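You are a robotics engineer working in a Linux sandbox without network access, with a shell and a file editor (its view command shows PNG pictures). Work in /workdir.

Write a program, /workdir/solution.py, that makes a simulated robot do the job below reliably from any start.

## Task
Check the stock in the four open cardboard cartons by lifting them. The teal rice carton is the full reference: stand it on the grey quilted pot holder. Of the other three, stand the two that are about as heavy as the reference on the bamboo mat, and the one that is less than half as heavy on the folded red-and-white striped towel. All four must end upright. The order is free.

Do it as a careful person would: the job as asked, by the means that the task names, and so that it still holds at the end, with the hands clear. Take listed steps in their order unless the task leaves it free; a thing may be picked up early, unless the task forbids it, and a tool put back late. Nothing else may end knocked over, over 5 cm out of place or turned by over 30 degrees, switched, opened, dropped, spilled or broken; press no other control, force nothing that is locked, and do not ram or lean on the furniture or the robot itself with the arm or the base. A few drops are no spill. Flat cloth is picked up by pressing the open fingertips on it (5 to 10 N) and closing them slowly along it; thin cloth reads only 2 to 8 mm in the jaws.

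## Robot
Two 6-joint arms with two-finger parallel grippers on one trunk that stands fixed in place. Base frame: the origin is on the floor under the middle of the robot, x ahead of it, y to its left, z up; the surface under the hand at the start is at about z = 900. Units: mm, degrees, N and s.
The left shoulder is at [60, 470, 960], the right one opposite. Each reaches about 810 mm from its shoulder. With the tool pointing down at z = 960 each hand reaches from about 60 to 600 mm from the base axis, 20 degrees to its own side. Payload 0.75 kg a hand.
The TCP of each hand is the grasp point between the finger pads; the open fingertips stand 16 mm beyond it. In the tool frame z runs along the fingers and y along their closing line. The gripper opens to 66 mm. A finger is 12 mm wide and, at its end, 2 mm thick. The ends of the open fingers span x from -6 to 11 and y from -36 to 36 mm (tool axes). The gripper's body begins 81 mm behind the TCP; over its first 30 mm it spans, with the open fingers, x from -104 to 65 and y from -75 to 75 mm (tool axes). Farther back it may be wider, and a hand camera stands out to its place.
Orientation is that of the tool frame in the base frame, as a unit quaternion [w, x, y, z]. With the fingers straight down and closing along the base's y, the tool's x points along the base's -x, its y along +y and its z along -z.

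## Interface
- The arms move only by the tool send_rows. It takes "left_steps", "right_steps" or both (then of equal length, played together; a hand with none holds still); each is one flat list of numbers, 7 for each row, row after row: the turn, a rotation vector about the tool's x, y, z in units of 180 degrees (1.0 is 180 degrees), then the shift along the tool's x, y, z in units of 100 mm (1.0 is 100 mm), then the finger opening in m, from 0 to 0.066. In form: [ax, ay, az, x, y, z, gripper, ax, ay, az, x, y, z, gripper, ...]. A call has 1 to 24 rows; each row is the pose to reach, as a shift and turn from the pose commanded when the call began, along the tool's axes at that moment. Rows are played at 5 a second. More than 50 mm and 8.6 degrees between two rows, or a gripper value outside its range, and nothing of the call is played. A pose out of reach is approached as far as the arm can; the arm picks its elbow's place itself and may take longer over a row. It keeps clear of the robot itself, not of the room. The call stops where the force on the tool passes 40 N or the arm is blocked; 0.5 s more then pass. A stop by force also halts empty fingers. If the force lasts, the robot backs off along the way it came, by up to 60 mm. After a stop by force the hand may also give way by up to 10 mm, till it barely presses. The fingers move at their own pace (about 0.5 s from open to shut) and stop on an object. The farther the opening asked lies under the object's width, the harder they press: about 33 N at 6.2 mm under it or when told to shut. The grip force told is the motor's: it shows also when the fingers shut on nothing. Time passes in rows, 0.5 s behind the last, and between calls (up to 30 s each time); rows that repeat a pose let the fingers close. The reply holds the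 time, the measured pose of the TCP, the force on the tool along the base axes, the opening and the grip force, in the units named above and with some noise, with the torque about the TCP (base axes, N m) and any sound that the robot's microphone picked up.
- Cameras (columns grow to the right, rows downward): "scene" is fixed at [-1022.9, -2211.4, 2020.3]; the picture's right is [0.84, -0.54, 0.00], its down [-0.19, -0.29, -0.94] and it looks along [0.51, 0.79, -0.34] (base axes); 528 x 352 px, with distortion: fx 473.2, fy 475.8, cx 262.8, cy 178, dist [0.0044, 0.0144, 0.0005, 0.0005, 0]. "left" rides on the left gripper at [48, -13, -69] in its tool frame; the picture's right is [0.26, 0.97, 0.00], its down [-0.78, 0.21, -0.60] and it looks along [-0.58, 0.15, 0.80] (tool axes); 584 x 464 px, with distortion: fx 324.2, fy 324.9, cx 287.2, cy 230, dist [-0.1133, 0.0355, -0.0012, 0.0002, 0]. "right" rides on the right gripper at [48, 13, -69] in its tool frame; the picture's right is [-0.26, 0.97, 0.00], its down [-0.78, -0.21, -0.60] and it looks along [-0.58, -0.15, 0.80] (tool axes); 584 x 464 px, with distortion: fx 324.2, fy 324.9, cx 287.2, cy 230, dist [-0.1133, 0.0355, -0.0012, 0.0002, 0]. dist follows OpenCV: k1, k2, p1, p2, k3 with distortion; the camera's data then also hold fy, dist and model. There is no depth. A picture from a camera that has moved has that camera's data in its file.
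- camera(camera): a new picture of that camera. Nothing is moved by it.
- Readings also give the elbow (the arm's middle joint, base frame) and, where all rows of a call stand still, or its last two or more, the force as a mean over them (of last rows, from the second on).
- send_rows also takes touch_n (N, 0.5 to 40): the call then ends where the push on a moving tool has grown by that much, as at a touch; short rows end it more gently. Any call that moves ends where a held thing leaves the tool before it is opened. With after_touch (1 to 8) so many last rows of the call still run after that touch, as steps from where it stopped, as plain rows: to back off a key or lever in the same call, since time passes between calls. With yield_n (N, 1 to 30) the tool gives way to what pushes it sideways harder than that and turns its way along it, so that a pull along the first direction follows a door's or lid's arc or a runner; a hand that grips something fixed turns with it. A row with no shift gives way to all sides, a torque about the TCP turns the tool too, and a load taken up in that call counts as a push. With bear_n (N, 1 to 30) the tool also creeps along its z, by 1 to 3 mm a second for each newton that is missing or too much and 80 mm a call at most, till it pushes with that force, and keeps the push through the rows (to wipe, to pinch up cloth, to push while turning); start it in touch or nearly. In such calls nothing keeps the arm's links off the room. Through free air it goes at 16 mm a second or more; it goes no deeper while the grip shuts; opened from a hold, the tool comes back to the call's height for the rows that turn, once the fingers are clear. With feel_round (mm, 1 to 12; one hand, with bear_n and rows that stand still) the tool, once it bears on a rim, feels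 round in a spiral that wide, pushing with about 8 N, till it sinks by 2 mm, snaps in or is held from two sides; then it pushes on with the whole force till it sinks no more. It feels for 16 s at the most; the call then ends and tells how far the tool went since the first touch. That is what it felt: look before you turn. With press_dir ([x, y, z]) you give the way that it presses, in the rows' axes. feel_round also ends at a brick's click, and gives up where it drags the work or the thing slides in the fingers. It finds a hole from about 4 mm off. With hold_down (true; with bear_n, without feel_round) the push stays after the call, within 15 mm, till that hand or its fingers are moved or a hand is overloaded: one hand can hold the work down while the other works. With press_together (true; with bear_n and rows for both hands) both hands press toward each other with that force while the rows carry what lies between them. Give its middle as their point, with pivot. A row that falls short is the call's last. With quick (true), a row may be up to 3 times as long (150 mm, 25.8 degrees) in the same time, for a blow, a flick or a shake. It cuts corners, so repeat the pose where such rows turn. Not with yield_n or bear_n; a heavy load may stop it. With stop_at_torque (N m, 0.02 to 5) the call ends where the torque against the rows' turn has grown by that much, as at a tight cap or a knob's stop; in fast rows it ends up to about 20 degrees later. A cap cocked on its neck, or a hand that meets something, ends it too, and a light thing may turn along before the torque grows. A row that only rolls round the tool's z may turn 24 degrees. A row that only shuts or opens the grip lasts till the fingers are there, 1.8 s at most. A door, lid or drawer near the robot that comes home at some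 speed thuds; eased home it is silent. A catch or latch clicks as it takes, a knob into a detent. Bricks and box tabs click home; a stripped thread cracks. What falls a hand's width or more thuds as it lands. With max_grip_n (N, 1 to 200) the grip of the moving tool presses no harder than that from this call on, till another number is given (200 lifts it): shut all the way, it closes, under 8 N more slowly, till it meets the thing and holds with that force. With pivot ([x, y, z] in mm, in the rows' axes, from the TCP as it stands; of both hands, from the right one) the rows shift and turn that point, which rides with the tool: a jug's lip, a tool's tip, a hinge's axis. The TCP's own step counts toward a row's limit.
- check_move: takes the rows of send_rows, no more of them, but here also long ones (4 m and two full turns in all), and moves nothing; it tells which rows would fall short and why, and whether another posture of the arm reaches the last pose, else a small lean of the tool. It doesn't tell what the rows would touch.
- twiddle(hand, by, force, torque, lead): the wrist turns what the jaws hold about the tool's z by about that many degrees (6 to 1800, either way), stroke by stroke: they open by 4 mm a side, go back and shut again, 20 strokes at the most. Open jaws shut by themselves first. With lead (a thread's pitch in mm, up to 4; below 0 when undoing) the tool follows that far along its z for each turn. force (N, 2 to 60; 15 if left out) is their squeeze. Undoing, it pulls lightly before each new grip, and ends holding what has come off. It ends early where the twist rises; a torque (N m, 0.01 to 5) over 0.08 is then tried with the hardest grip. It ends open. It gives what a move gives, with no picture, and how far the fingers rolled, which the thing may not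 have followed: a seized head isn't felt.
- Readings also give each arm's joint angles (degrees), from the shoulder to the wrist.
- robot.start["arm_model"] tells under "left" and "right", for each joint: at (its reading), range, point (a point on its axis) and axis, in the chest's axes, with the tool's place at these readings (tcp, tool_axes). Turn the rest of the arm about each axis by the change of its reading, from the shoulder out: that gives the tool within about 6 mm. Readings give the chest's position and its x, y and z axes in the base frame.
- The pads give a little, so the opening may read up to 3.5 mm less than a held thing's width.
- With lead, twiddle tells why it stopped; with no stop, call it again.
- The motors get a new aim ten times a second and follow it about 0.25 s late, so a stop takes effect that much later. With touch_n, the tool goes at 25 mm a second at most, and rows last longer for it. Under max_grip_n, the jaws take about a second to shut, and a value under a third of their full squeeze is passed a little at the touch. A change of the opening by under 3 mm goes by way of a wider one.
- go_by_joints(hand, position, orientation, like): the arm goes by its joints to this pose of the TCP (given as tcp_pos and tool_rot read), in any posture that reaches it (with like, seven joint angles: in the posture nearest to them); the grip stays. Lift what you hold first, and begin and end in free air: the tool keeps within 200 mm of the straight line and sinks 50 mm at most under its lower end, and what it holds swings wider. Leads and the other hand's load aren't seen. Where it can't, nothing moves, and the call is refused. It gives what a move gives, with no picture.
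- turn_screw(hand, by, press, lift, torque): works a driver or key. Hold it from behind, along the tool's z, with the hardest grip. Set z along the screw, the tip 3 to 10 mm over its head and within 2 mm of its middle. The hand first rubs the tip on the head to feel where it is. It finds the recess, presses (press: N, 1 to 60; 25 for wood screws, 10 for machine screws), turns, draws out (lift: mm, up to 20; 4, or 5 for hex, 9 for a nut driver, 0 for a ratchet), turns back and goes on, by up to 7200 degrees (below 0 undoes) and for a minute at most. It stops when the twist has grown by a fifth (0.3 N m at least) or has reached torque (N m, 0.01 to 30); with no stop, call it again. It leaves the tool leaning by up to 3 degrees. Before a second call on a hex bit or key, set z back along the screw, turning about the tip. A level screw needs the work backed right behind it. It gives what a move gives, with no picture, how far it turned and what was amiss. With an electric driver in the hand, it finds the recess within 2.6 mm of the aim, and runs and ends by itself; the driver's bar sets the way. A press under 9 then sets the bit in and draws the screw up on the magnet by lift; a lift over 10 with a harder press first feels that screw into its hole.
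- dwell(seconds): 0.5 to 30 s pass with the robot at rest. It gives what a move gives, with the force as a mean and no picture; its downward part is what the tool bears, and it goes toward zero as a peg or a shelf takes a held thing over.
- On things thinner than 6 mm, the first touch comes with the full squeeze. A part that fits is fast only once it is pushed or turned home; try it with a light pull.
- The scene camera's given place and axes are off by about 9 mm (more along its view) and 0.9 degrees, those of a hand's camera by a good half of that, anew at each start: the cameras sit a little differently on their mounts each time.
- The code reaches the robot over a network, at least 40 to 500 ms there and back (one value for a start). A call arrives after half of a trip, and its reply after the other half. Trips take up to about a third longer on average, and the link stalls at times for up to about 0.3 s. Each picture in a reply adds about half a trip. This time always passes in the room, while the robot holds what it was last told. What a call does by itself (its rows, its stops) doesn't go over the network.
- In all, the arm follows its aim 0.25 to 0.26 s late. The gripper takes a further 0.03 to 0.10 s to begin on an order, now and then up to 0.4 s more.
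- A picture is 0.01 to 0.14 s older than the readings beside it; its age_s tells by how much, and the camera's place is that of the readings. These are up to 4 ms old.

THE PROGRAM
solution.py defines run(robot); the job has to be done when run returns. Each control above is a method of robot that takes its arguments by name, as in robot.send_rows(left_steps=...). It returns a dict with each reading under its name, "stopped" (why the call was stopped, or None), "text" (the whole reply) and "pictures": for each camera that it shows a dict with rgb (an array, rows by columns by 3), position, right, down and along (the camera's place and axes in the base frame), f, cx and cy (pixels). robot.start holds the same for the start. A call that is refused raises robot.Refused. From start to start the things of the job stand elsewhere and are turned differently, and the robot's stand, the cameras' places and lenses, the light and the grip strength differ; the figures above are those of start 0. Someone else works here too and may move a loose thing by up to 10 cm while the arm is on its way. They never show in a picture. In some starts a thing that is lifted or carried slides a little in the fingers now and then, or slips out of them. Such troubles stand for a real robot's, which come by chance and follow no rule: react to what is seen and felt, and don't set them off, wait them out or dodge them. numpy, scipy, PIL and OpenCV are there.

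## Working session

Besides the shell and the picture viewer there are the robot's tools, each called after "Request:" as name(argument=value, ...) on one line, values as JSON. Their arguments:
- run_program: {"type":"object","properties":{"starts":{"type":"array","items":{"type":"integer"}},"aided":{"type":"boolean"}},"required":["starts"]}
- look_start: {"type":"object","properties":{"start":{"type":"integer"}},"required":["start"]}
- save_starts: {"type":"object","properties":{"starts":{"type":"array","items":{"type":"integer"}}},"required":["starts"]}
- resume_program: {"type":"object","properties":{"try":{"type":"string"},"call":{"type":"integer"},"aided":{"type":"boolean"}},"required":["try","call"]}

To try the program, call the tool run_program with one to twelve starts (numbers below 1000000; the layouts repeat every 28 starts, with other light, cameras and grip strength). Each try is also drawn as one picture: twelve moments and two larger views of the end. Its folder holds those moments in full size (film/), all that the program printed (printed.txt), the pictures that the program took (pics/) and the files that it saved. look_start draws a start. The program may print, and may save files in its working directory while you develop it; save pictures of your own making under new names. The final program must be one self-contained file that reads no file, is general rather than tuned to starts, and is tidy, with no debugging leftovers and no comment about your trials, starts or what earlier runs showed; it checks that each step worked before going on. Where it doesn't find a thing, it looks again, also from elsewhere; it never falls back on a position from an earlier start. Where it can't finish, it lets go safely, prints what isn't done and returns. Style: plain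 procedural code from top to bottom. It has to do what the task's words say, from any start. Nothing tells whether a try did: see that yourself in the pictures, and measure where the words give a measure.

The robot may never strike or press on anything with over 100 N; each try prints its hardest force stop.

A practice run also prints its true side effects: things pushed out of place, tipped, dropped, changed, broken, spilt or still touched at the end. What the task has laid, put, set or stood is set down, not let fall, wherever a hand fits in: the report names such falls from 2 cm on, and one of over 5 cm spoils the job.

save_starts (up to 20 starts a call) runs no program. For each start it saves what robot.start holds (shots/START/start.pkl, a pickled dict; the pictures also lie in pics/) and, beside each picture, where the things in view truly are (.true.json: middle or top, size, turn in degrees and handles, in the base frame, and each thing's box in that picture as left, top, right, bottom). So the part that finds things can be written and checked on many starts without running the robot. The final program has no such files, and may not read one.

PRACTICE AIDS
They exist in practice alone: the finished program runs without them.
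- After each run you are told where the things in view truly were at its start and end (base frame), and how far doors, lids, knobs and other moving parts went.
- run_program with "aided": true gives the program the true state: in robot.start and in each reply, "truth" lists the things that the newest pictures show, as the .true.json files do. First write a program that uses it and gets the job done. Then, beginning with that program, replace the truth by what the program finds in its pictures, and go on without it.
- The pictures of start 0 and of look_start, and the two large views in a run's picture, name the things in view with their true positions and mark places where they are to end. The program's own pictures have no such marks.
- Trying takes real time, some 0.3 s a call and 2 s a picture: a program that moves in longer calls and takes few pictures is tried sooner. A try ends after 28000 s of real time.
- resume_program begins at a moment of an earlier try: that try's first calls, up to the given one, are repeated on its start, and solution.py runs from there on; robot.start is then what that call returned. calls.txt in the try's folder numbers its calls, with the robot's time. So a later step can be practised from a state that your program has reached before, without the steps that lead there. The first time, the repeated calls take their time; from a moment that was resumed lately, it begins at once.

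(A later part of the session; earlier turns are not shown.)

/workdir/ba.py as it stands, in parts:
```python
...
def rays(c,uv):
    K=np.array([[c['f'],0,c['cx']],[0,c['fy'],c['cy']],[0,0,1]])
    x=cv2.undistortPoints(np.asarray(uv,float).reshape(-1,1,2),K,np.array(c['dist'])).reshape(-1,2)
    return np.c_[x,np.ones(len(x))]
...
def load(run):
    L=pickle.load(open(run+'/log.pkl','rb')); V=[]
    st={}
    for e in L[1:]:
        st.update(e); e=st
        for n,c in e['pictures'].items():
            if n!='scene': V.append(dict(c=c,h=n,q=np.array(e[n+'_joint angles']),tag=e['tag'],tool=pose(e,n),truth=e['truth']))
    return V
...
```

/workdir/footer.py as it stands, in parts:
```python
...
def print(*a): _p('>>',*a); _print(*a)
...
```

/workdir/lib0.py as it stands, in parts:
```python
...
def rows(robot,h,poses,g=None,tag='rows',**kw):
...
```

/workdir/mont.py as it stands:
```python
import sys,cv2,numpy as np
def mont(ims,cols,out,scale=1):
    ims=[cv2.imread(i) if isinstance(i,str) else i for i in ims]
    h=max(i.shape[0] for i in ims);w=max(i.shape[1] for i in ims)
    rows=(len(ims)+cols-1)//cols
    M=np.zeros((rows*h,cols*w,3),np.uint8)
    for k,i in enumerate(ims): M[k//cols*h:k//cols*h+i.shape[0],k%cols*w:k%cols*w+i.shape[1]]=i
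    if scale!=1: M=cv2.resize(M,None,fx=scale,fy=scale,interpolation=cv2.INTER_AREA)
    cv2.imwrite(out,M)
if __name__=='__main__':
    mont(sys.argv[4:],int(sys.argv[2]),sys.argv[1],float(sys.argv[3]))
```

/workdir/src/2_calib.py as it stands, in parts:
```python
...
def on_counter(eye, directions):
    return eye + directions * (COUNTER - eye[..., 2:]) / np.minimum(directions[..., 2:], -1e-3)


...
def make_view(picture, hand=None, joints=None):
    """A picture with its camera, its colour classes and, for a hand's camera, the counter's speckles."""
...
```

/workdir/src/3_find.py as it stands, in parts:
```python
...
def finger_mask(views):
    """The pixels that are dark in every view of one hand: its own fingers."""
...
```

View /workdir/v/s518.png

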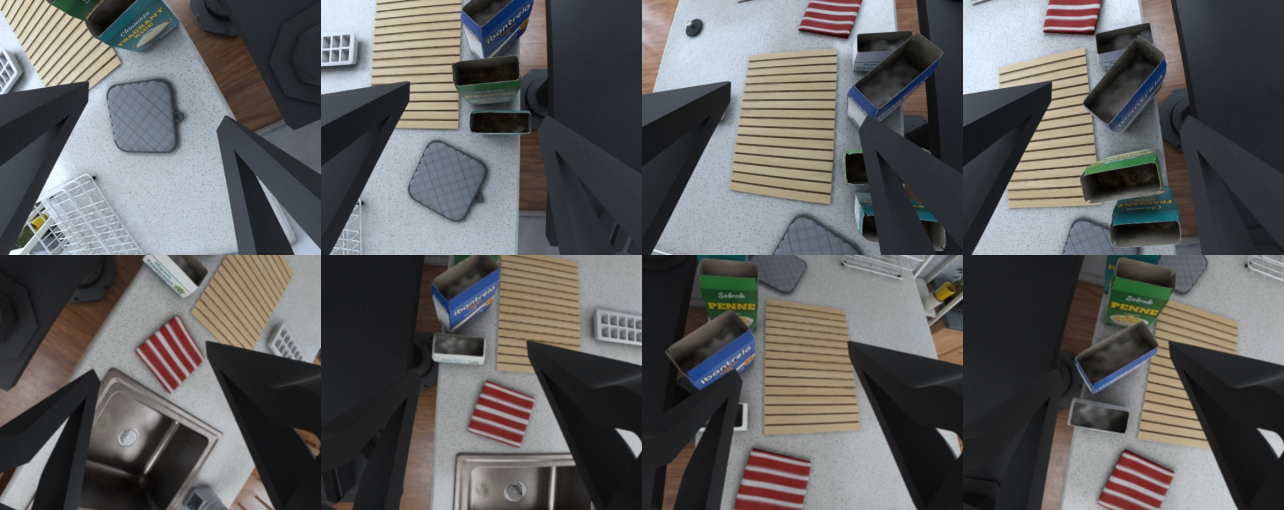

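```bash
cd /workdir && cat > t13.py <<'EOF'
from dev import *
L=pickle.load(open('runs/031_start518/log.pkl','rb')); st={}; S=[]
for e in L:
    st.update(e)
    for n,c in e['pictures'].items():
        if n!='scene' and e['tag']=='survey' and len(S)<4: S.append(make_view(c,n,np.delete(st[n+'_joint angles'],2)))
m=finger_mask(S); rows=[]
for v in S:
    rgb=cv2.GaussianBlur(v.rgb.astype(np.float32),(0,0),.8)+1; spots=on_counter(v.eye,v.rays@v.axes.T); near=(abs(spots[...,0]-500)<250)&(abs(spots[...,1])<600); s=rgb[::2,::2]
    pale=(s.min(-1)>.75*s.max(-1))&(s.min(-1)>80); print(np.percentile(s[pale&near],60,axis=0),len(v.speckles))
    g=lambda a:cv2.cvtColor((np.clip(a,0,1)*255).astype(np.uint8),cv2.COLOR_GRAY2BGR)
    rows.append(np.vstack([np.where((pale&near)[...,None],v.rgb[::2,::2,::-1],0).astype(np.uint8),np.dstack([(np.clip(v.maps[k],0,1)*255).astype(np.uint8)[::2,::2] for k in('tablets','pot holder','mat')])|(m[::2,::2,None]*np.uint8(60))]))
cv2.imwrite('v/s518b.png',np.hstack(rows)); print('holder',S[0].rgb[190:230,240:280].mean((0,1)),'counter',S[0].rgb[300:340,260:300].mean((0,1)),'mat',np.median(S[2].rgb[150:250,220:300],(0,1)))
EOF
python3 t13.py
```

```text
[176.1 184.5 183.1] 1772
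[174.  178.8 170.1] 1807
[170.2 166.8 152.8] 92
[185.6 180.4 164.4] 244
holder [111.6 122.5 137. ] counter [182.8 194.5 204.3] mat [175. 163. 137.]
```

View /workdir/v/s518b.png

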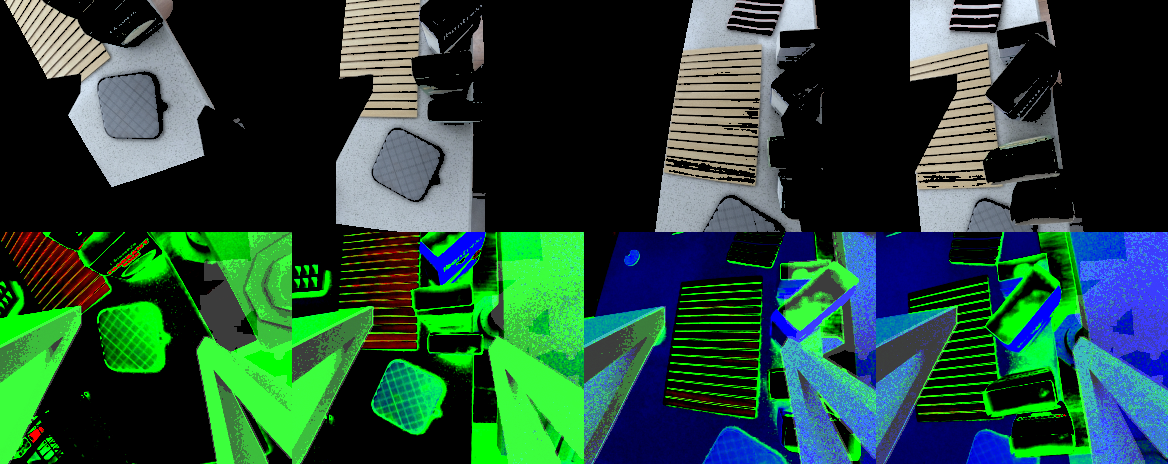

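View /workdir/runs/030_start518/pics/067_right.png

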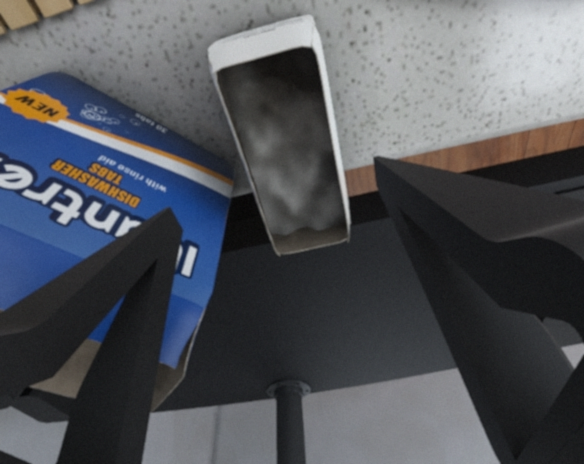

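```bash
cd /workdir && md5sum solution.py v/final_030.py && wc -l src/*.py && cat src/1_base.py src/2_calib.py
```

```text
71af22dac0e66e96f13371a9ba48c911  solution.py
71af22dac0e66e96f13371a9ba48c911  v/final_030.py
  135 src/1_base.py
  176 src/2_calib.py
  138 src/3_find.py
  257 src/4_plan.py
  135 src/5_move.py
  261 src/6_job.py
 1102 total
"""Weigh four open cartons by lifting them and stand each on the pad that its weight calls for.

The hand cameras survey the counter; its speckles calibrate the cameras and the arms. Each carton
is pinched by a long wall, weighed against the empty hand, carried low and set down by touch.
Units are mm, degrees and N. A place on the counter is (x, y, yaw); a pose is (position, axes).
"""
from types import SimpleNamespace

import cv2
import numpy as np
from scipy.spatial.transform import Rotation

COUNTER = 900.0
REFERENCE = "rice"
CARTONS = ("rice", "pasta", "tablets", "tea")
PADS = ("mat", "towel", "pot holder")
SIZE = {"rice": (115, 48, 170), "pasta": (122, 56, 190), "tablets": (150, 72, 175),
        "tea": (140, 66, 78), "mat": (420, 280, 5), "towel": (152, 157, 16),
        "pot holder": (186, 186, 11)}
MOUTH = {"rice": (105, 37), "pasta": (111, 43), "tablets": (138, 55), "tea": (122, 49)}
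WORK_AREA = ((200, 820), (-720, 720))
GRAIN = 1.5

SIDE = {"left": 1.0, "right": -1.0}
UPPER_ARM, FOREARM, HAND_LENGTH, ELBOW_CRANK = 305.9, 300.0, 199.7, 11.23
JOINT_LOW = np.array([-100, -60, 22, -150, 12, -168])
JOINT_HIGH = np.array([120, 66, 150, 150, 121, 168])
JOINT_SPARE = 3.5
BACKLASH = np.array([0.11, 0.72, 0.33, 0.08, 0.19, 0.11])
LEAN_BACK = np.array([0.0, 1, 0, 0, 0, 0])
WEIGHING_STROKE = np.array([0.0, 2.0, 1.7, 0, 0, 0])
LOOKOUTS = np.array([[-8.0, -17, 74, 34, 117, 48], [19, 3, 42, 38, 109, 113], [28, 17, 36, 35, 85, 112],
                     [44, 13, 38, 28, 94, 119]])
LOOKOUT_CHANGES = np.array([[0.0, 0, 0, 0, 0, 0], [10, -4, 0, -12, 0, -45]])
UP = np.array([0.0, 0.0, 1.0])
TOOL_AHEAD = np.array([[0.0, 0, 1], [0, 1, 0], [-1, 0, 0]])
JAWS_WIDE = 66.0
PINCH_POINT = np.array([2.5, 0.0, 15.0])
WALL = 4.0
FLAP_DEPTH = 14.0
CARRY_HEIGHT = 38.0
WEIGHING_HEIGHT = 42.0
HOVER = 25.0
OVERHANG = 15.0
DIP_HEIGHT = 15.0
LIGHT_SHARE = 0.62
LIKELY_FULL_WEIGHT = 5.0
REGRIP_COST = 2.5
LIKENESS_WEIGHTS = np.array([1.0, 0.7, 0.6, 0.25, 0.0])
ARM_UNKNOWNS = 19
VIEW_SLACK = np.array([1.2, 1.2, 1.2, 0.3, 0.3, 0.3])


# ---------------------------------------------------------------- geometry and kinematics

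def turn(axis, degrees):
    """Rotation matrices about base axis 0, 1 or 2, for one angle or an array of them."""
    angle = np.radians(degrees)
    i, j = (axis + 1) % 3, (axis + 2) % 3
    matrix = np.zeros(np.shape(angle) + (3, 3))
    matrix[..., axis, axis] = 1
    matrix[..., i, i] = matrix[..., j, j] = np.cos(angle)
    matrix[..., j, i] = np.sin(angle)
    matrix[..., i, j] = -np.sin(angle)
    return matrix


def from_rotvec(degrees):
    return Rotation.from_rotvec(degrees, degrees=True).as_matrix()


def to_rotvec(matrix):
    return Rotation.from_matrix(matrix).as_rotvec(degrees=True)


def wrap(degrees, period=360):
    return (degrees + period / 2) % period - period / 2


def grid(*axes):
    return np.stack(np.meshgrid(*axes, indexing="ij"), -1).reshape(-1, len(axes)).astype(float)


def placed(points, places):
    """Points of a thing's own frame (origin under its middle) in the base frame, for each place."""
    places = np.asarray(places, float)
    origin = places * [1, 1, 0] + COUNTER * UP
    return points @ turn(2, -places[..., 2]) + origin[..., None, :]


def seen_from(points, place):
    """Points of the base frame in the own frame of a thing at that place."""
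    return (points - [place[0], place[1], COUNTER]) @ turn(2, place[2])


def shoulder(hand):
    return np.array([60.0, 470.0 * SIDE[hand], 960.0])


def joints_for(hand, position, axes):
    """Joint angles for tool poses. Out of reach, the elbow comes out straight."""
    wrist = position - HAND_LENGTH * axes[..., 2] - shoulder(hand)
    bearing = np.degrees(np.arctan2(wrist[..., 1], wrist[..., 0]))
    rise = np.arctan2(wrist[..., 2], np.hypot(wrist[..., 0], wrist[..., 1]))
    reach = np.clip(np.linalg.norm(wrist, axis=-1), 50, UPPER_ARM + FOREARM - 0.01)
    excess = UPPER_ARM ** 2 - FOREARM ** 2
    upper = np.degrees(rise + np.arccos((reach ** 2 + excess) / (2 * UPPER_ARM * reach)))
    fore = np.degrees(rise - np.arccos((reach ** 2 - excess) / (2 * FOREARM * reach)))
    rest = turn(1, fore) @ turn(2, -bearing) @ axes @ TOOL_AHEAD.T
    twist = np.degrees(np.arctan2(rest[..., 1, 0], -rest[..., 2, 0]))
    pitch = np.degrees(np.arccos(np.clip(rest[..., 0, 0], -1, 1)))
    roll = np.degrees(np.arctan2(rest[..., 0, 1], rest[..., 0, 2]))
    sign = -SIDE[hand]
    return np.stack([sign * bearing, 90 - upper - ELBOW_CRANK, upper + ELBOW_CRANK - fore,
                     sign * twist, pitch, sign * roll], -1)


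def joint_margin(joints):
    return np.minimum(joints - JOINT_LOW, JOINT_HIGH - joints).min(-1)


def arm_at(hand, joints):
    """Elbow, wrist, tool pose and joint axes for one set of joint angles or an array of them."""
    q = np.moveaxis(np.asarray(joints, float), -1, 0)
    sign = -SIDE[hand]
    base = turn(2, sign * q[0])
    fore = base @ turn(1, q[1] + q[2] - 90) @ turn(0, sign * q[3])
    axes = fore @ turn(1, q[4]) @ turn(0, sign * q[5]) @ TOOL_AHEAD
    elbow = shoulder(hand) + UPPER_ARM * (base @ turn(1, q[1] + ELBOW_CRANK))[..., 2]
    wrist = elbow + FOREARM * fore[..., 0]
    hinges = [base[..., 2], base[..., 1], base[..., 1], fore[..., 0], fore[..., 1], axes[..., 2]]
    return SimpleNamespace(elbow=elbow, wrist=wrist, tcp=wrist + HAND_LENGTH * axes[..., 2],
                           axes=axes, hinges=hinges)


# ---------------------------------------------------------------- pictures and calibration

def error_basis(hand, joints, point):
    """Shift and turn of a point on the hand for one unit of each unknown of that arm.

    The unknowns are the joints' offsets, their give under the arm's weight, a twist of the
    fingers and, in the last six columns, the camera's seat on its mount.
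    """
    arm = arm_at(hand, joints)
    pivots = [shoulder(hand)] * 2 + [arm.elbow] + [arm.wrist] * 3
    hand_middle = (arm.wrist + arm.tcp) / 2

    def about(axis, pivot):
        return np.r_[np.radians(1) * np.cross(axis, point - pivot), axis]

    hinges = np.array([about(axis, pivot) for axis, pivot in zip(arm.hinges, pivots)])
    levers = np.array([np.cross(UP, hand_middle - pivot) @ axis
                       for axis, pivot in zip(arm.hinges, pivots)])
    offsets = hinges.T * [0.7, 0.6, 0.6, 2, 1.5, 2.5]
    give = (hinges.T * levers)[:, 1:5] / [800, 500, 100, 100]
    twist = np.array([about(axis, arm.tcp) for axis in arm.axes.T]).T * 0.5
    mount = np.kron(np.diag([3.0, 0.35]), arm.axes)
    return np.hstack([offsets, give, twist, mount])


def pixel_rays(view, pixels):
    flat = cv2.undistortPoints(np.reshape(pixels, (-1, 1, 2)).astype(float), view.lens, view.dist)
    return np.c_[flat[:, 0], np.ones(len(flat))]


def project(view, points):
    """Column, row and depth of base-frame points in a view."""
    local = ((points - view.eye) @ view.axes).astype(np.float32)
    depth = local[..., 2]
    x, y = (np.clip(local[..., k] / np.maximum(depth, 1), -2, 2) for k in (0, 1))
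    k1, k2, p1, p2 = (float(k) for k in view.dist[:4])
    r2 = x * x + y * y
    gain = 1 + r2 * (k1 + r2 * k2) + 2 * (p1 * y + p2 * x)
    (fx, _, cx), (_, fy, cy) = view.lens[:2].tolist()
    return fx * (x * gain + p2 * r2) + cx, fy * (y * gain + p1 * r2) + cy, depth


def on_counter(eye, directions):
    return eye + directions * (COUNTER - eye[..., 2:]) / np.minimum(directions[..., 2:], -1e-3)


def ramp(values, zero, one):
    return np.clip((values - zero) / (one - zero), 0, 1)


def colour_maps(view):
    """Soft colour classes of a view's pixels, with the bare counter as the white reference."""
    rgb = cv2.GaussianBlur(view.rgb.astype(np.float32), (0, 0), 0.8) + 1
    spots = on_counter(view.eye, view.rays @ view.axes.T)
    near = (abs(spots[..., 0] - 500) < 250) & (abs(spots[..., 1]) < 600)
    sample = rgb[::2, ::2]
    pale = (sample.min(-1) > 0.75 * sample.max(-1)) & (sample.min(-1) > 80)
    chosen = next((mask for mask in (pale & near, pale) if mask.sum() > 300), None)
    white = np.full(3, 180.0) if chosen is None else np.percentile(sample[chosen], 60, axis=0)
    balanced = (rgb / white).astype(np.float32)
    hue, saturation, value = cv2.split(cv2.cvtColor(balanced, cv2.COLOR_RGB2HSV))
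    vivid = ramp(saturation, 0.15, 0.3) * ramp(saturation * value, 0.04, 0.09)

    def band(low, high):
        return vivid * ramp(abs(wrap(hue - (low + high) / 2)) - (high - low) / 2, 6, -2)

    maps = {"rice": band(165, 200), "pasta": band(75, 150), "tablets": band(210, 245),
            "towel": band(-25, 10), "mat": band(27, 60) * ramp(value, 0.45, 0.65),
            "tea": (1 - vivid) * ramp(value, 0.35, 0.55),
            "pot holder": ramp(saturation, 0.3, 0.2) * ramp(value, 0.15, 0.3) * ramp(value, 0.9, 0.7)}
    printed = maps["rice"] + maps["pasta"] + maps["tablets"] + maps["towel"]
    maps["hollow"] = (1 - printed) * ramp(value, 0.75, 0.45)
    maps["bare"] = (1 - vivid) * ramp(value, 0.6, 0.85)
    maps["light"] = np.log(value + 0.1) + printed
    maps["value"] = value
    return maps


def make_view(picture, hand=None, joints=None):
    """A picture with its camera, its colour classes and, for a hand's camera, the counter's speckles."""
    view = SimpleNamespace(rgb=np.ascontiguousarray(picture["rgb"], np.uint8), hand=hand, links=[])
    view.lens = np.array([[picture["f"], 0, picture["cx"]],
                          [0, picture.get("fy", picture["f"]), picture["cy"]], [0, 0, 1]])
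    view.dist = np.array(picture.get("dist", np.zeros(5)), float)
    view.eye = view.read_eye = np.array(picture["position"], float)
    view.axes = view.read_axes = np.array([picture["right"], picture["down"], picture["along"]]).T
    rows, columns = np.mgrid[:view.rgb.shape[0]:2, :view.rgb.shape[1]:2]
    view.rays = pixel_rays(view, np.stack([columns, rows], -1)).reshape(rows.shape + (3,))
    view.maps = colour_maps(view)
    if hand:
        view.basis = error_basis(hand, joints, view.eye)
        view.own_error = np.zeros(6)
        find_speckles(view)
    return view


def find_speckles(view):
    """Note the rays and looks of the speckles on the bare counter, as they would show from straight above."""
    xs, ys = np.arange(150, 950, GRAIN), np.arange(-800, 800, GRAIN)
    columns, rows, distance = project(view, grid(xs, ys, [COUNTER]).reshape(len(xs), len(ys), 3))
    columns[distance < 20] = -1
    bare = cv2.erode(cv2.medianBlur((view.maps["tea"] > 0.9).astype(np.uint8), 7), np.ones((5, 5), np.uint8))
    grey, bare = (cv2.remap(layer.astype(np.float32), columns, rows, cv2.INTER_LINEAR)
                  for layer in (cv2.cvtColor(view.rgb, cv2.COLOR_RGB2GRAY), bare))

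    def local_mean(layer, width):
        return cv2.GaussianBlur(layer * bare, (0, 0), width) / (cv2.GaussianBlur(bare, (0, 0), width) + 1e-4)

    detail = local_mean(grey, 1) - local_mean(grey, 5)
    detail = np.clip(128 + 40 * bare * detail / np.sqrt(local_mean(detail ** 2, 10) + 0.1), 0, 255).astype(np.uint8)
    sift = cv2.SIFT_create(2500)
    spots = sorted({key.pt for key in sift.detect(detail, (bare > 0.99).astype(np.uint8))})
    view.marks = sift.compute(detail, [cv2.KeyPoint(*spot, 4, 0) for spot in spots])[1] if spots else None
    points = np.reshape([(xs[0] + row * GRAIN, ys[0] + column * GRAIN, COUNTER) for column, row in spots], (-1, 3))
    local = (points - view.eye) @ view.axes
    view.speckles = local / local[:, 2:]


def link_views(view, other):
    """Note in view.links the rays of the speckles that both views show."""
    if min(len(view.speckles), len(other.speckles)) < 20:
        return
    here, there = (on_counter(v.eye, v.speckles @ v.axes.T)[:, :2].astype(np.float32)
                   for v in (view, other))
    close = np.hypot(here[:, :1] - there[:, 0], here[:, 1:] - there[:, 1]) < 130
    nearest = cv2.BFMatcher().knnMatch(view.marks, other.marks, 2, mask=close.astype(np.uint8))
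    pairs = np.array([(m[0].queryIdx, m[0].trainIdx) for m in nearest
                      if len(m) == 2 and m[0].distance < 0.75 * m[1].distance])
    if len(pairs) < 15:
        return
    _, agree = cv2.findHomography(here[pairs[:, 0]], there[pairs[:, 1]], cv2.RANSAC, 2.0)
    if agree is not None and agree.sum() >= 15:
        pairs = pairs[agree[:, 0] > 0]
        pairs = pairs[::1 + len(pairs) // 60]
        view.links.append((other, view.speckles[pairs[:, 0]], other.speckles[pairs[:, 1]]))


def correct_view(view, arm_error):
    change = view.basis @ arm_error + view.own_error * VIEW_SLACK
    view.eye = view.read_eye + change[:3]
    view.axes = from_rotvec(change[3:]) @ view.read_axes


def calibrate(views, arm_errors):
    """Adjust the arms' unknowns and the views till the shared speckles meet on the counter."""
    order = {id(view): k for k, view in enumerate(views)}
    links = [(view, other, a, b) for view in views for other, a, b in view.links if id(other) in order]
    links += [(other, view, b, a) for view, other, a, b in links]
    unknowns = np.concatenate([arm_errors["left"], arm_errors["right"]] + [v.own_error for v in views])
    effect = np.zeros((len(views), 6, len(unknowns)))
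    for k, view in enumerate(views):
        shared, own = ARM_UNKNOWNS * (view.hand == "right"), 2 * ARM_UNKNOWNS + 6 * k
        effect[k, :, shared:shared + ARM_UNKNOWNS] = view.basis
        effect[k, :, own:own + 6] = np.diag(VIEW_SLACK)
    nudges = np.vstack([np.zeros(12), np.eye(12) * 0.01]).reshape(13, 2, 6)
    shifts = nudges[:, :, None, :3]
    turns = from_rotvec(nudges[..., 3:].reshape(-1, 3)).reshape(13, 2, 3, 3)
    for tolerance in (30, 10, 4, 2, 1, 0.7, 0.7, 0.7):
        normal, gradient = np.eye(len(unknowns)), unknowns.copy()
        for view, other, rays, other_rays in links:
            directions = rays @ (turns[:, 0] @ view.axes).transpose(0, 2, 1)
            spots = on_counter(view.eye + shifts[:, 0], directions)
            local = (spots - other.eye - shifts[:, 1]) @ (turns[:, 1] @ other.axes)
            miss = (local[..., :2] / local[..., 2:] - other_rays[:, :2]) * other.lens[0, 0]
            weight = np.repeat(1 / (1 + (miss[0] ** 2).sum(-1) / tolerance ** 2), 2)
            slope = (miss[1:] - miss[0]).reshape(12, -1) / 0.01
            both = np.vstack([effect[order[id(view)]], effect[order[id(other)]]])
            normal += both.T @ ((slope * weight) @ slope.T) @ both
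            gradient += both.T @ (slope @ (weight * miss[0].ravel()))
        unknowns = unknowns - np.linalg.solve(normal, gradient)
        arm_errors["left"], arm_errors["right"] = unknowns[:2 * ARM_UNKNOWNS].reshape(2, -1)
        for view, own in zip(views, unknowns[2 * ARM_UNKNOWNS:].reshape(-1, 6)):
            view.own_error = own
            correct_view(view, arm_errors[view.hand])
```

```bash
cd /workdir && cat src/3_find.py
```

```text
# ---------------------------------------------------------------- finding the things

def finger_mask(views):
    """The pixels that are dark in every view of one hand: its own fingers."""
    dark = np.max([view.maps["value"] for view in views], axis=0) < 0.55
    dark = cv2.morphologyEx(dark.astype(np.uint8), cv2.MORPH_OPEN, np.ones((5, 5), np.uint8))
    _, labels = cv2.connectedComponents(dark)
    from_below = np.isin(labels, labels[-3]) & (dark > 0)
    return cv2.dilate(from_below.astype(np.uint8), np.ones((7, 7), np.uint8)) > 0


def sight_depth(view, cartons):
    """How far each second pixel sees before it meets the fingers or one of these cartons."""
    depth = np.where(view.hidden[::2, ::2], 0.0, np.inf)
    for name, place in cartons.items():
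        length, width, height = SIZE[name]
        eye = seen_from(view.eye, place)
        rays = view.rays @ (view.axes.T @ turn(2, place[2])) + 1e-9
        low = (np.array([-length / 2, -width / 2, 0]) - eye) / rays
        high = (np.array([length / 2, width / 2, height + 3]) - eye) / rays
        enter, leave = np.minimum(low, high).max(-1), np.maximum(low, high).min(-1)
        depth = np.where((enter < leave) & (leave > 0), np.minimum(depth, enter), depth)
    return depth


def outline(length, width, counts=(7, 4), span=0.8):
    """Points along the sides of a level rectangle, and their outward normals."""
    points, normals = [], []
    for side in (-1, 1):
        points += [(t * length / 2, side * width / 2, 0) for t in np.linspace(-span, span, counts[0])]
        points += [(side * length / 2, t * width / 2, 0) for t in np.linspace(-span, span, counts[1])]
        normals += [(0, side, 0)] * counts[0] + [(side, 0, 0)] * counts[1]
    return np.array(points, float), np.array(normals, float)


def ground_under(places, things):
    """Thickness of the pad under the middle of each place, 0 on the bare counter."""
    ground = np.zeros(np.shape(places)[:-1])
    for pad in PADS:
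        if pad in things:
            within = (abs(seen_from(places, things[pad]))[..., :2] < np.divide(SIZE[pad][:2], 2)).all(-1)
            ground = np.maximum(ground, within * SIZE[pad][2])
    return ground


def sample(view, depth, layer, points):
    """A map's values where the points show in the view, and whether they are in sight."""
    columns, rows, distance = project(view, points)
    height, width = view.rgb.shape[:2]
    visible = (columns > 1) & (columns < width - 2) & (rows > 1) & (rows < height - 2) & (distance > 20)
    columns, rows = columns * visible, rows * visible
    visible &= distance < depth[rows.astype(int) // 2, columns.astype(int) // 2] + 8
    return cv2.remap(view.maps[layer], columns, rows, cv2.INTER_LINEAR), visible


def pooled(samples, unseen):
    """Each point's mean over the views that show it, and how many do."""
    count = sum(visible.astype(float) for _, visible in samples)
    total = sum(values * visible for values, visible in samples)
    return (total + 0.05 * unseen) / (count + 0.05), count


def likeness(name, places, sights, things, blur):
    """For each place: how well edges, filling and colour match the thing, and the shares seen twice and at all."""
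    length, width, height = SIZE[name]
    carton = name in CARTONS
    top = MOUTH[name] if carton else (length, width)
    edge, normals = outline(*top) if carton else outline(*top, counts=(10, 10), span=0.75)
    rise = (ground_under(places, things) * carton)[:, None, None] * UP + height * UP
    inner, outer = (placed(edge + side * blur * normals, places) + rise for side in (-1, 1))
    filling = placed(grid(np.linspace(-0.36, 0.36, 4), (-0.3, 0.05, 0.3), [0]) * [*top, 0], places) + rise
    layer, sign = (name, 1) if name in ("mat", "towel") else ("light", -1)
    steps = []
    for view, depth in sights:
        (inside, seen_in), (outside, seen_out) = (sample(view, depth, layer, p) for p in (inner, outer))
        steps.append((np.clip(sign * (inside - outside) / 0.5, -1, 1), seen_in & seen_out))
    edges, sightings = pooled(steps, 0.25)
    filled, _ = pooled([sample(v, d, "hollow" if carton else name, filling) for v, d in sights], 0.5)
    if carton:
        flaps, normals = outline((length + top[0]) / 2, (width + top[1]) / 2, (5, 3), 0.7)
        flaps = placed(flaps, places) + rise - 15 * UP
        normals = normals @ turn(2, -places[:, 2]) + 0.2 * UP
        total, count = 0.4, 1.0
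        for view, depth in sights:
            values, visible = sample(view, depth, name, flaps)
            towards = view.eye - flaps
            weight = visible * ramp((normals * towards).sum(-1) / np.linalg.norm(towards, axis=-1), 0.1, 0.5)
            total, count = total + (values * weight).sum(-1), count + weight.sum(-1)
        colour = total / count
    else:
        border = placed(edge + 14 * normals, places)
        colour = pooled([sample(v, d, "bare", border) for v, d in sights], 0.5)[0].mean(-1)
    return np.stack([edges.mean(-1), filled.mean(-1), colour, (sightings > 1).mean(-1), (sightings > 0).mean(-1)], -1)


def best_place(name, views, things, reach=None):
    """Where the views fit the thing best, anywhere or within reach of its last place, and its likeness."""
    others = {other: things[other] for other in CARTONS if other in things and other != name}
    sights = [(view, sight_depth(view, others)) for view in views]
    carton = name in CARTONS
    step = SIZE[name][0] / 18
    area = np.add.outer(things[name][:2], (-reach, reach)) if reach else WORK_AREA
    spots = grid(*(np.arange(low, high, step) for low, high in area), [0])
    middle = grid((-11, 0, 11), (-11, 0, 11), [SIZE[name][2]])
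    middles = placed(middle, spots) + (ground_under(spots, things) * carton)[:, None, None] * UP
    likely = pooled([sample(v, d, "hollow" if carton else name, middles) for v, d in sights],
                    0.5 if reach else 0.0)[0].mean(-1)
    spots = spots[np.argsort(-likely)[:max(20, (likely > 0.2).sum())]]
    yaws = np.arange(0, 180, 10)
    scores = np.array([likeness(name, spots + yaw * UP, sights, things, step * 0.8) @ LIKENESS_WEIGHTS for yaw in yaws])
    places, scores = spots + yaws[scores.argmax(0), None] * UP, scores.max(0)
    results = []
    for _ in range(6):
        place = places[scores.argmax()]
        scores[np.linalg.norm(places[:, :2] - place[:2], axis=1) < 2.5 * step] = -np.inf
        for scale, blur in ((0.5, 0.6), (0.25, 0.4), (0.12, 0.3), (0.06, 0.3)):
            tries = place + grid(*[range(-2, 3)] * 3) * [step, step, 10] * scale
            parts = likeness(name, tries, sights, things, blur * step)
            fit = parts @ LIKENESS_WEIGHTS
            place = np.average(tries, axis=0, weights=np.exp((fit - fit.max()) / 0.02))
        results.append((place, parts[fit.argmax()]))
    return max(results, key=lambda result: result[1] @ LIKENESS_WEIGHTS)


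def find(name, views, things, reach=None):
    """The thing's place if the views show it clearly, else None.

    One view from above shows little colour. Where no carton is expected, two views have to show it.
    """
    place, parts = best_place(name, views, things, reach)
    edges, _, colour, seen_twice, seen = parts
    if name in things:
        place[2] = things[name][2] + wrap(place[2] - things[name][2], 180)
    clear = parts[:3] @ LIKENESS_WEIGHTS[:3] > 0.9 + 0.3 * seen and seen > 0.4
    if name in CARTONS:
        clear = (clear and edges > 0.25 + 0.15 * seen and (len(views) == 1 or colour > 0.45)
                 and (reach or seen_twice > 0.3))
    return place if clear else None
```

```bash
cd /workdir && cat src/6_job.py
```

```text
# ---------------------------------------------------------------- the steps of the job

def look(cell, hand):
    view = make_view(cell.robot.camera(camera=hand)["pictures"][hand], hand, read_joints(cell, hand))
    correct_view(view, cell.arm_errors[hand])
    view.hidden = cell.fingers.get(hand)
    return view


def add_view(cell, view):
    for other in cell.views:
        link_views(view, other)
    cell.views.append(view)


def locate(cell, name):
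    """Look for a thing in the survey's views and tell whether its place is sure.

    A pad with a carton on it shows poorly, so it keeps its last place unless it has clearly moved.
    """
    things = cell.things
    place = find(name, cell.views, things, 120) if name in things else None
    if name in PADS and name in things and gap_to_cartons(placed(UP[None], things[name]), things)[0] < 0:
        if place is None or np.linalg.norm((place - things[name])[:2]) < 28:
            return True
    place = find(name, cell.views, things) if place is None else place
    if place is not None:
        things[name] = place
    elif name in CARTONS:
        things.pop(name, None)
    return place is not None


def survey(cell):
    """Look over the counter with both hands and find all things, from further viewpoints if need be."""
    cell.views = []
    for change in LOOKOUT_CHANGES:
        for hand in SIDE:
            for joints in LOOKOUTS + change:
                travel(cell, hand, joints)
                add_view(cell, look(cell, hand))
            park(cell, hand)
            cell.fingers[hand] = finger_mask([view for view in cell.views if view.hand == hand])
        for view in cell.views:
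            view.hidden = cell.fingers[view.hand]
        calibrate(cell.views, cell.arm_errors)
        found = [locate(cell, name) for name in sorted(SIZE, key=lambda name: -SIZE[name][2])]
        if all(found):
            return


def viewing_pose(name, grip, things):
    """A pose near the grip from which the hand's camera sees the carton's whole mouth."""
    place = things[name]
    mouth = placed((SIZE[name][2] + ground_under(place, things)) * UP[None], place)[0]
    tilts, leans, distances = grid(range(-40, 56, 5), range(-30, 31, 10), (85, 110, 135)).T
    axes = turn(2, place[2]) @ grip.axes @ turn(1, grip.tilt - tilts) @ turn(0, leans)
    position = mouth + 28 * axes[..., 0] - distances[:, None] * axes[..., 2]
    cost = (abs(tilts + 5) / 25 + abs(tilts - grip.tilt) / 60 + abs(leans) / 15 + abs(distances - 110) / 50
            + 5 * ramp(tilts, 20, 55) ** 2 + strain(grip.hand, (position, axes))
            + 3 * shortfall(hand_gap(grip.hand, position, axes, JAWS_WIDE, things), 20, 45))
    if np.isinf(cost.min()):
        raise RuntimeError("there is no room to look at it")
    return position[cost.argmin()], axes[cost.argmin()]


def offset_from(place, other):
    """Where the other place lies from this one: along it, across it and turned."""
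    return np.r_[seen_from(other, place)[:2], other[2] - place[2]]


def load_at(cell, hand, pose, sense):
    for _ in range(3):
        settle(cell, hand, pose, 5)
        load = felt_load(cell, hand, sense)
        if load is not None:
            return load
    raise RuntimeError("the weighing strokes were stopped")


def close_in(cell, name, grip):
    """Find the carton anew from near by and from right over it. Gives the load that the empty hand feels there.

    From right over it, the offset along the carton shows poorly, the more so the more the hand is tilted.
    """
    hand, things = grip.hand, cell.things
    planned = things[name]
    for _ in range(2):
        travel(cell, hand, joints_to_read(cell, hand, viewing_pose(name, grip, things)))
        add_view(cell, look(cell, hand))
        calibrate(cell.views, cell.arm_errors)
        place = find(name, cell.views[-1:], things, 40)
        if place is None or (abs(offset_from(planned, place)) > (20, 15, 8)).any():
            raise RuntimeError("it isn't where it was")
        things[name] = place
        empty = load_at(cell, hand, hover_pose(grip, place, things, HOVER), 1)
        closer = find(name, [look(cell, hand)], things, 40)
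        if closer is not None and (abs(offset_from(place, closer)) < (max(15, grip.tilt - 15), 7, 5)).all():
            things[name] = place + turn(2, place[2]) @ (offset_from(place, closer) * (0, 0.7, 0.5))
            break
    return empty


def holding(cell, hand):
    return cell.jaws[hand] == 0 and cell.reading[hand + "_grip_width"] > 0.8


def grasp(cell, name, grip):
    """Lower the fingers past the rim and shut them. If they land on the rim, look again and go a little aside."""
    hand, things = grip.hand, cell.things
    aside = 0.0
    for _ in range(3):
        across = turn(2, things[name][2])[:, 1]
        place = things[name] + aside * across
        set_jaws(cell, hand, grip.opening)
        settle(cell, hand, hover_pose(grip, place, things, 14), (4, 0.25 * grip.play, 4))
        for share in (0.4, 0.75, 1):
            miss = move(cell, hand, [hover_pose(grip, place, things, -share * grip.depth)], 10)
            if miss[2] < -9 or cell.reading["stopped"]:
                break
        else:
            things[name] = place
            set_jaws(cell, hand, 0)
            if not holding(cell, hand) or abs(cell.reading[hand + "_grip_width"] - grip.width) > 7:
                raise RuntimeError("the jaws missed it")
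            grip.width = cell.reading[hand + "_grip_width"]
            return
        aside = -aside if aside else -np.copysign(0.6 * grip.play, miss @ across)
        settle(cell, hand, hover_pose(grip, place, things, HOVER), 8)
        set_jaws(cell, hand, JAWS_WIDE)
        close_in(cell, name, grip)
    raise RuntimeError("the fingers don't get past its rim")


def check_hold(cell, name, grip):
    """Note where the held carton has got to, and give its height over its ground."""
    position, axes = true_pose(cell, grip.hand)
    yaw = cell.things[name][2]
    yaw += to_rotvec(axes @ (turn(2, yaw) @ grip.axes).T)[2]
    x, y, z = position - turn(2, yaw) @ grip.tcp
    cell.things[name] = np.array([x, y, yaw])
    if not holding(cell, grip.hand):
        raise RuntimeError("it slipped out of the fingers")
    return z - COUNTER - ground_under(cell.things[name], cell.things)


def lower(cell, name, grip, floor):
    """Lower the carton in short steps, no farther than this height over its ground. Tells whether it landed.

    It has landed when the hand stops following or is pushed up.
    """
    place = cell.things[name]
    position, axes = grip_pose(grip, place, ground_under(footprint(name, place), cell.things).max())
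    height = true_pose(cell, grip.hand)[0][2] - position[2]
    held_up = 0.0
    for _ in range(30):
        if height < floor or not holding(cell, grip.hand):
            break
        step = np.clip(height - 12, 4, 8)
        short = -move(cell, grip.hand, [(position + (height - step) * UP, axes)], 8)[2]
        height += short - step
        held_up = max(0, held_up + min(short / step, 1) - 0.3)
        if held_up > 1.7 or felt_support(cell, grip.hand) > (10 if held_up > 0.25 else 18):
            return True
    return False


def lift(cell, name, grip, empty):
    """Lift the carton and weigh it. A dip then shows whether it has slid down in the fingers: it lands early."""
    place = cell.things[name]
    pose = grip_pose(grip, place, ground_under(place, cell.things) + WEIGHING_HEIGHT)
    settle(cell, grip.hand, pose, 5)
    check_hold(cell, name, grip)
    weight = cell.weights[name] if name in cell.weights else load_at(cell, grip.hand, pose, -1) - empty
    cell.things[name] = place
    if lower(cell, name, grip, DIP_HEIGHT):
        set_jaws(cell, grip.hand, grip.opening)
        raise RuntimeError("it slid down in the fingers")
    check_hold(cell, name, grip)
    if name not in cell.weights:
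        cell.weights[name] = weight
        print(f"The {name} carton weighs {weight:.1f} N.")


def carry(cell, name, grip, route):
    """Follow the route in short stages, each of which corrects the height. A low carton is raised first.

    If the jaws have closed further, the carton has slid down and hangs by the thin flaps at its top.
    """
    hand, things = grip.hand, cell.things
    for _ in range(25):
        if cell.reading[hand + "_grip_width"] < grip.width - 1:
            grip.tcp, grip.depth = grip.tcp + (grip.depth - FLAP_DEPTH) * UP, FLAP_DEPTH
        if check_hold(cell, name, grip) < CARRY_HEIGHT - 10:
            settle(cell, hand, carry_pose(grip, things[name], things), 6)
        way = np.cumsum(np.linalg.norm(np.diff(route, axis=0, prepend=[things[name]]), axis=1))
        stage = route[:max(1, (way <= way[-1] / np.ceil(way[-1] / 65) + 1).sum())]
        move(cell, hand, [carry_pose(grip, place, things) for place in stage], 25)
        check_hold(cell, name, grip)
        nearest = np.linalg.norm(stage - things[name], axis=1).argmin()
        route = route[nearest + 1 if cell.reading["stopped"] else len(stage):]
        if not len(route):
            things[name] = stage[-1]
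            return
    raise RuntimeError("the arm doesn't get through with it")


def let_go(cell, name, grip):
    """Set down what is still held, open the jaws and draw the fingers out of the carton."""
    hand = grip.hand
    lower(cell, name, grip, -22)
    if cell.jaws[hand] == 0:
        set_jaws(cell, hand, min(JAWS_WIDE, cell.reading[hand + "_grip_width"] + 38))
    clear = hover_pose(grip, cell.things[name], cell.things, HOVER)
    if true_pose(cell, hand)[0][2] < clear[0][2] - 8:
        settle(cell, hand, clear, 8)


def shift_carton(cell, plan):
    """Pick a carton up and, unless its weight calls for another pad, carry it along the plan's route."""
    name, grip = plan.name, plan.grip
    expected = pad_for(name, cell.weights)
    empty = close_in(cell, name, grip)
    grasp(cell, name, grip)
    lift(cell, name, grip, empty)
    if pad_for(name, cell.weights) == expected:
        fading = np.linspace(1, 0, len(plan.route))[1:, None]
        carry(cell, name, grip, plan.route[1:] + fading * (cell.things[name] - plan.route[0]))


def run(robot):
    cell = SimpleNamespace(robot=robot, reading=dict(robot.start), things={}, weights={}, views=[], fingers={},
                           arm_errors=dict.fromkeys(SIDE, np.zeros(ARM_UNKNOWNS)),
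                           jaws=dict.fromkeys(SIDE, JAWS_WIDE), slack=dict.fromkeys(SIDE, np.zeros(6)))
    cell.aim = {hand: read_joints(cell, hand) for hand in SIDE}
    failures = dict.fromkeys(CARTONS, 0)
    try:
        for hand in SIDE:
            travel(cell, hand, np.clip(read_joints(cell, hand) - 20 * LEAN_BACK, JOINT_LOW, JOINT_HIGH))
        for hand in SIDE:
            park(cell, hand)
        survey(cell)
        for _ in range(16):
            plan = next_move(cell.things, cell.weights, failures)
            if plan is None:
                break
            try:
                shift_carton(cell, plan)
            except (RuntimeError, robot.Refused) as trouble:
                failures[plan.name] += 1
                print(f"The {plan.name} carton needs another go: {trouble}.")
            let_go(cell, plan.name, plan.grip)
            park(cell, plan.grip.hand)
            if plan.name not in cell.weights:
                del cell.things[plan.name]
            survey(cell)
    except (RuntimeError, robot.Refused) as trouble:
        print(f"Stopping: {trouble}.")
    for name in unfinished(cell.things, cell.weights):
        print(f"Not done: the {name} carton isn't seen standing on the {pad_for(name, cell.weights)}.")
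```

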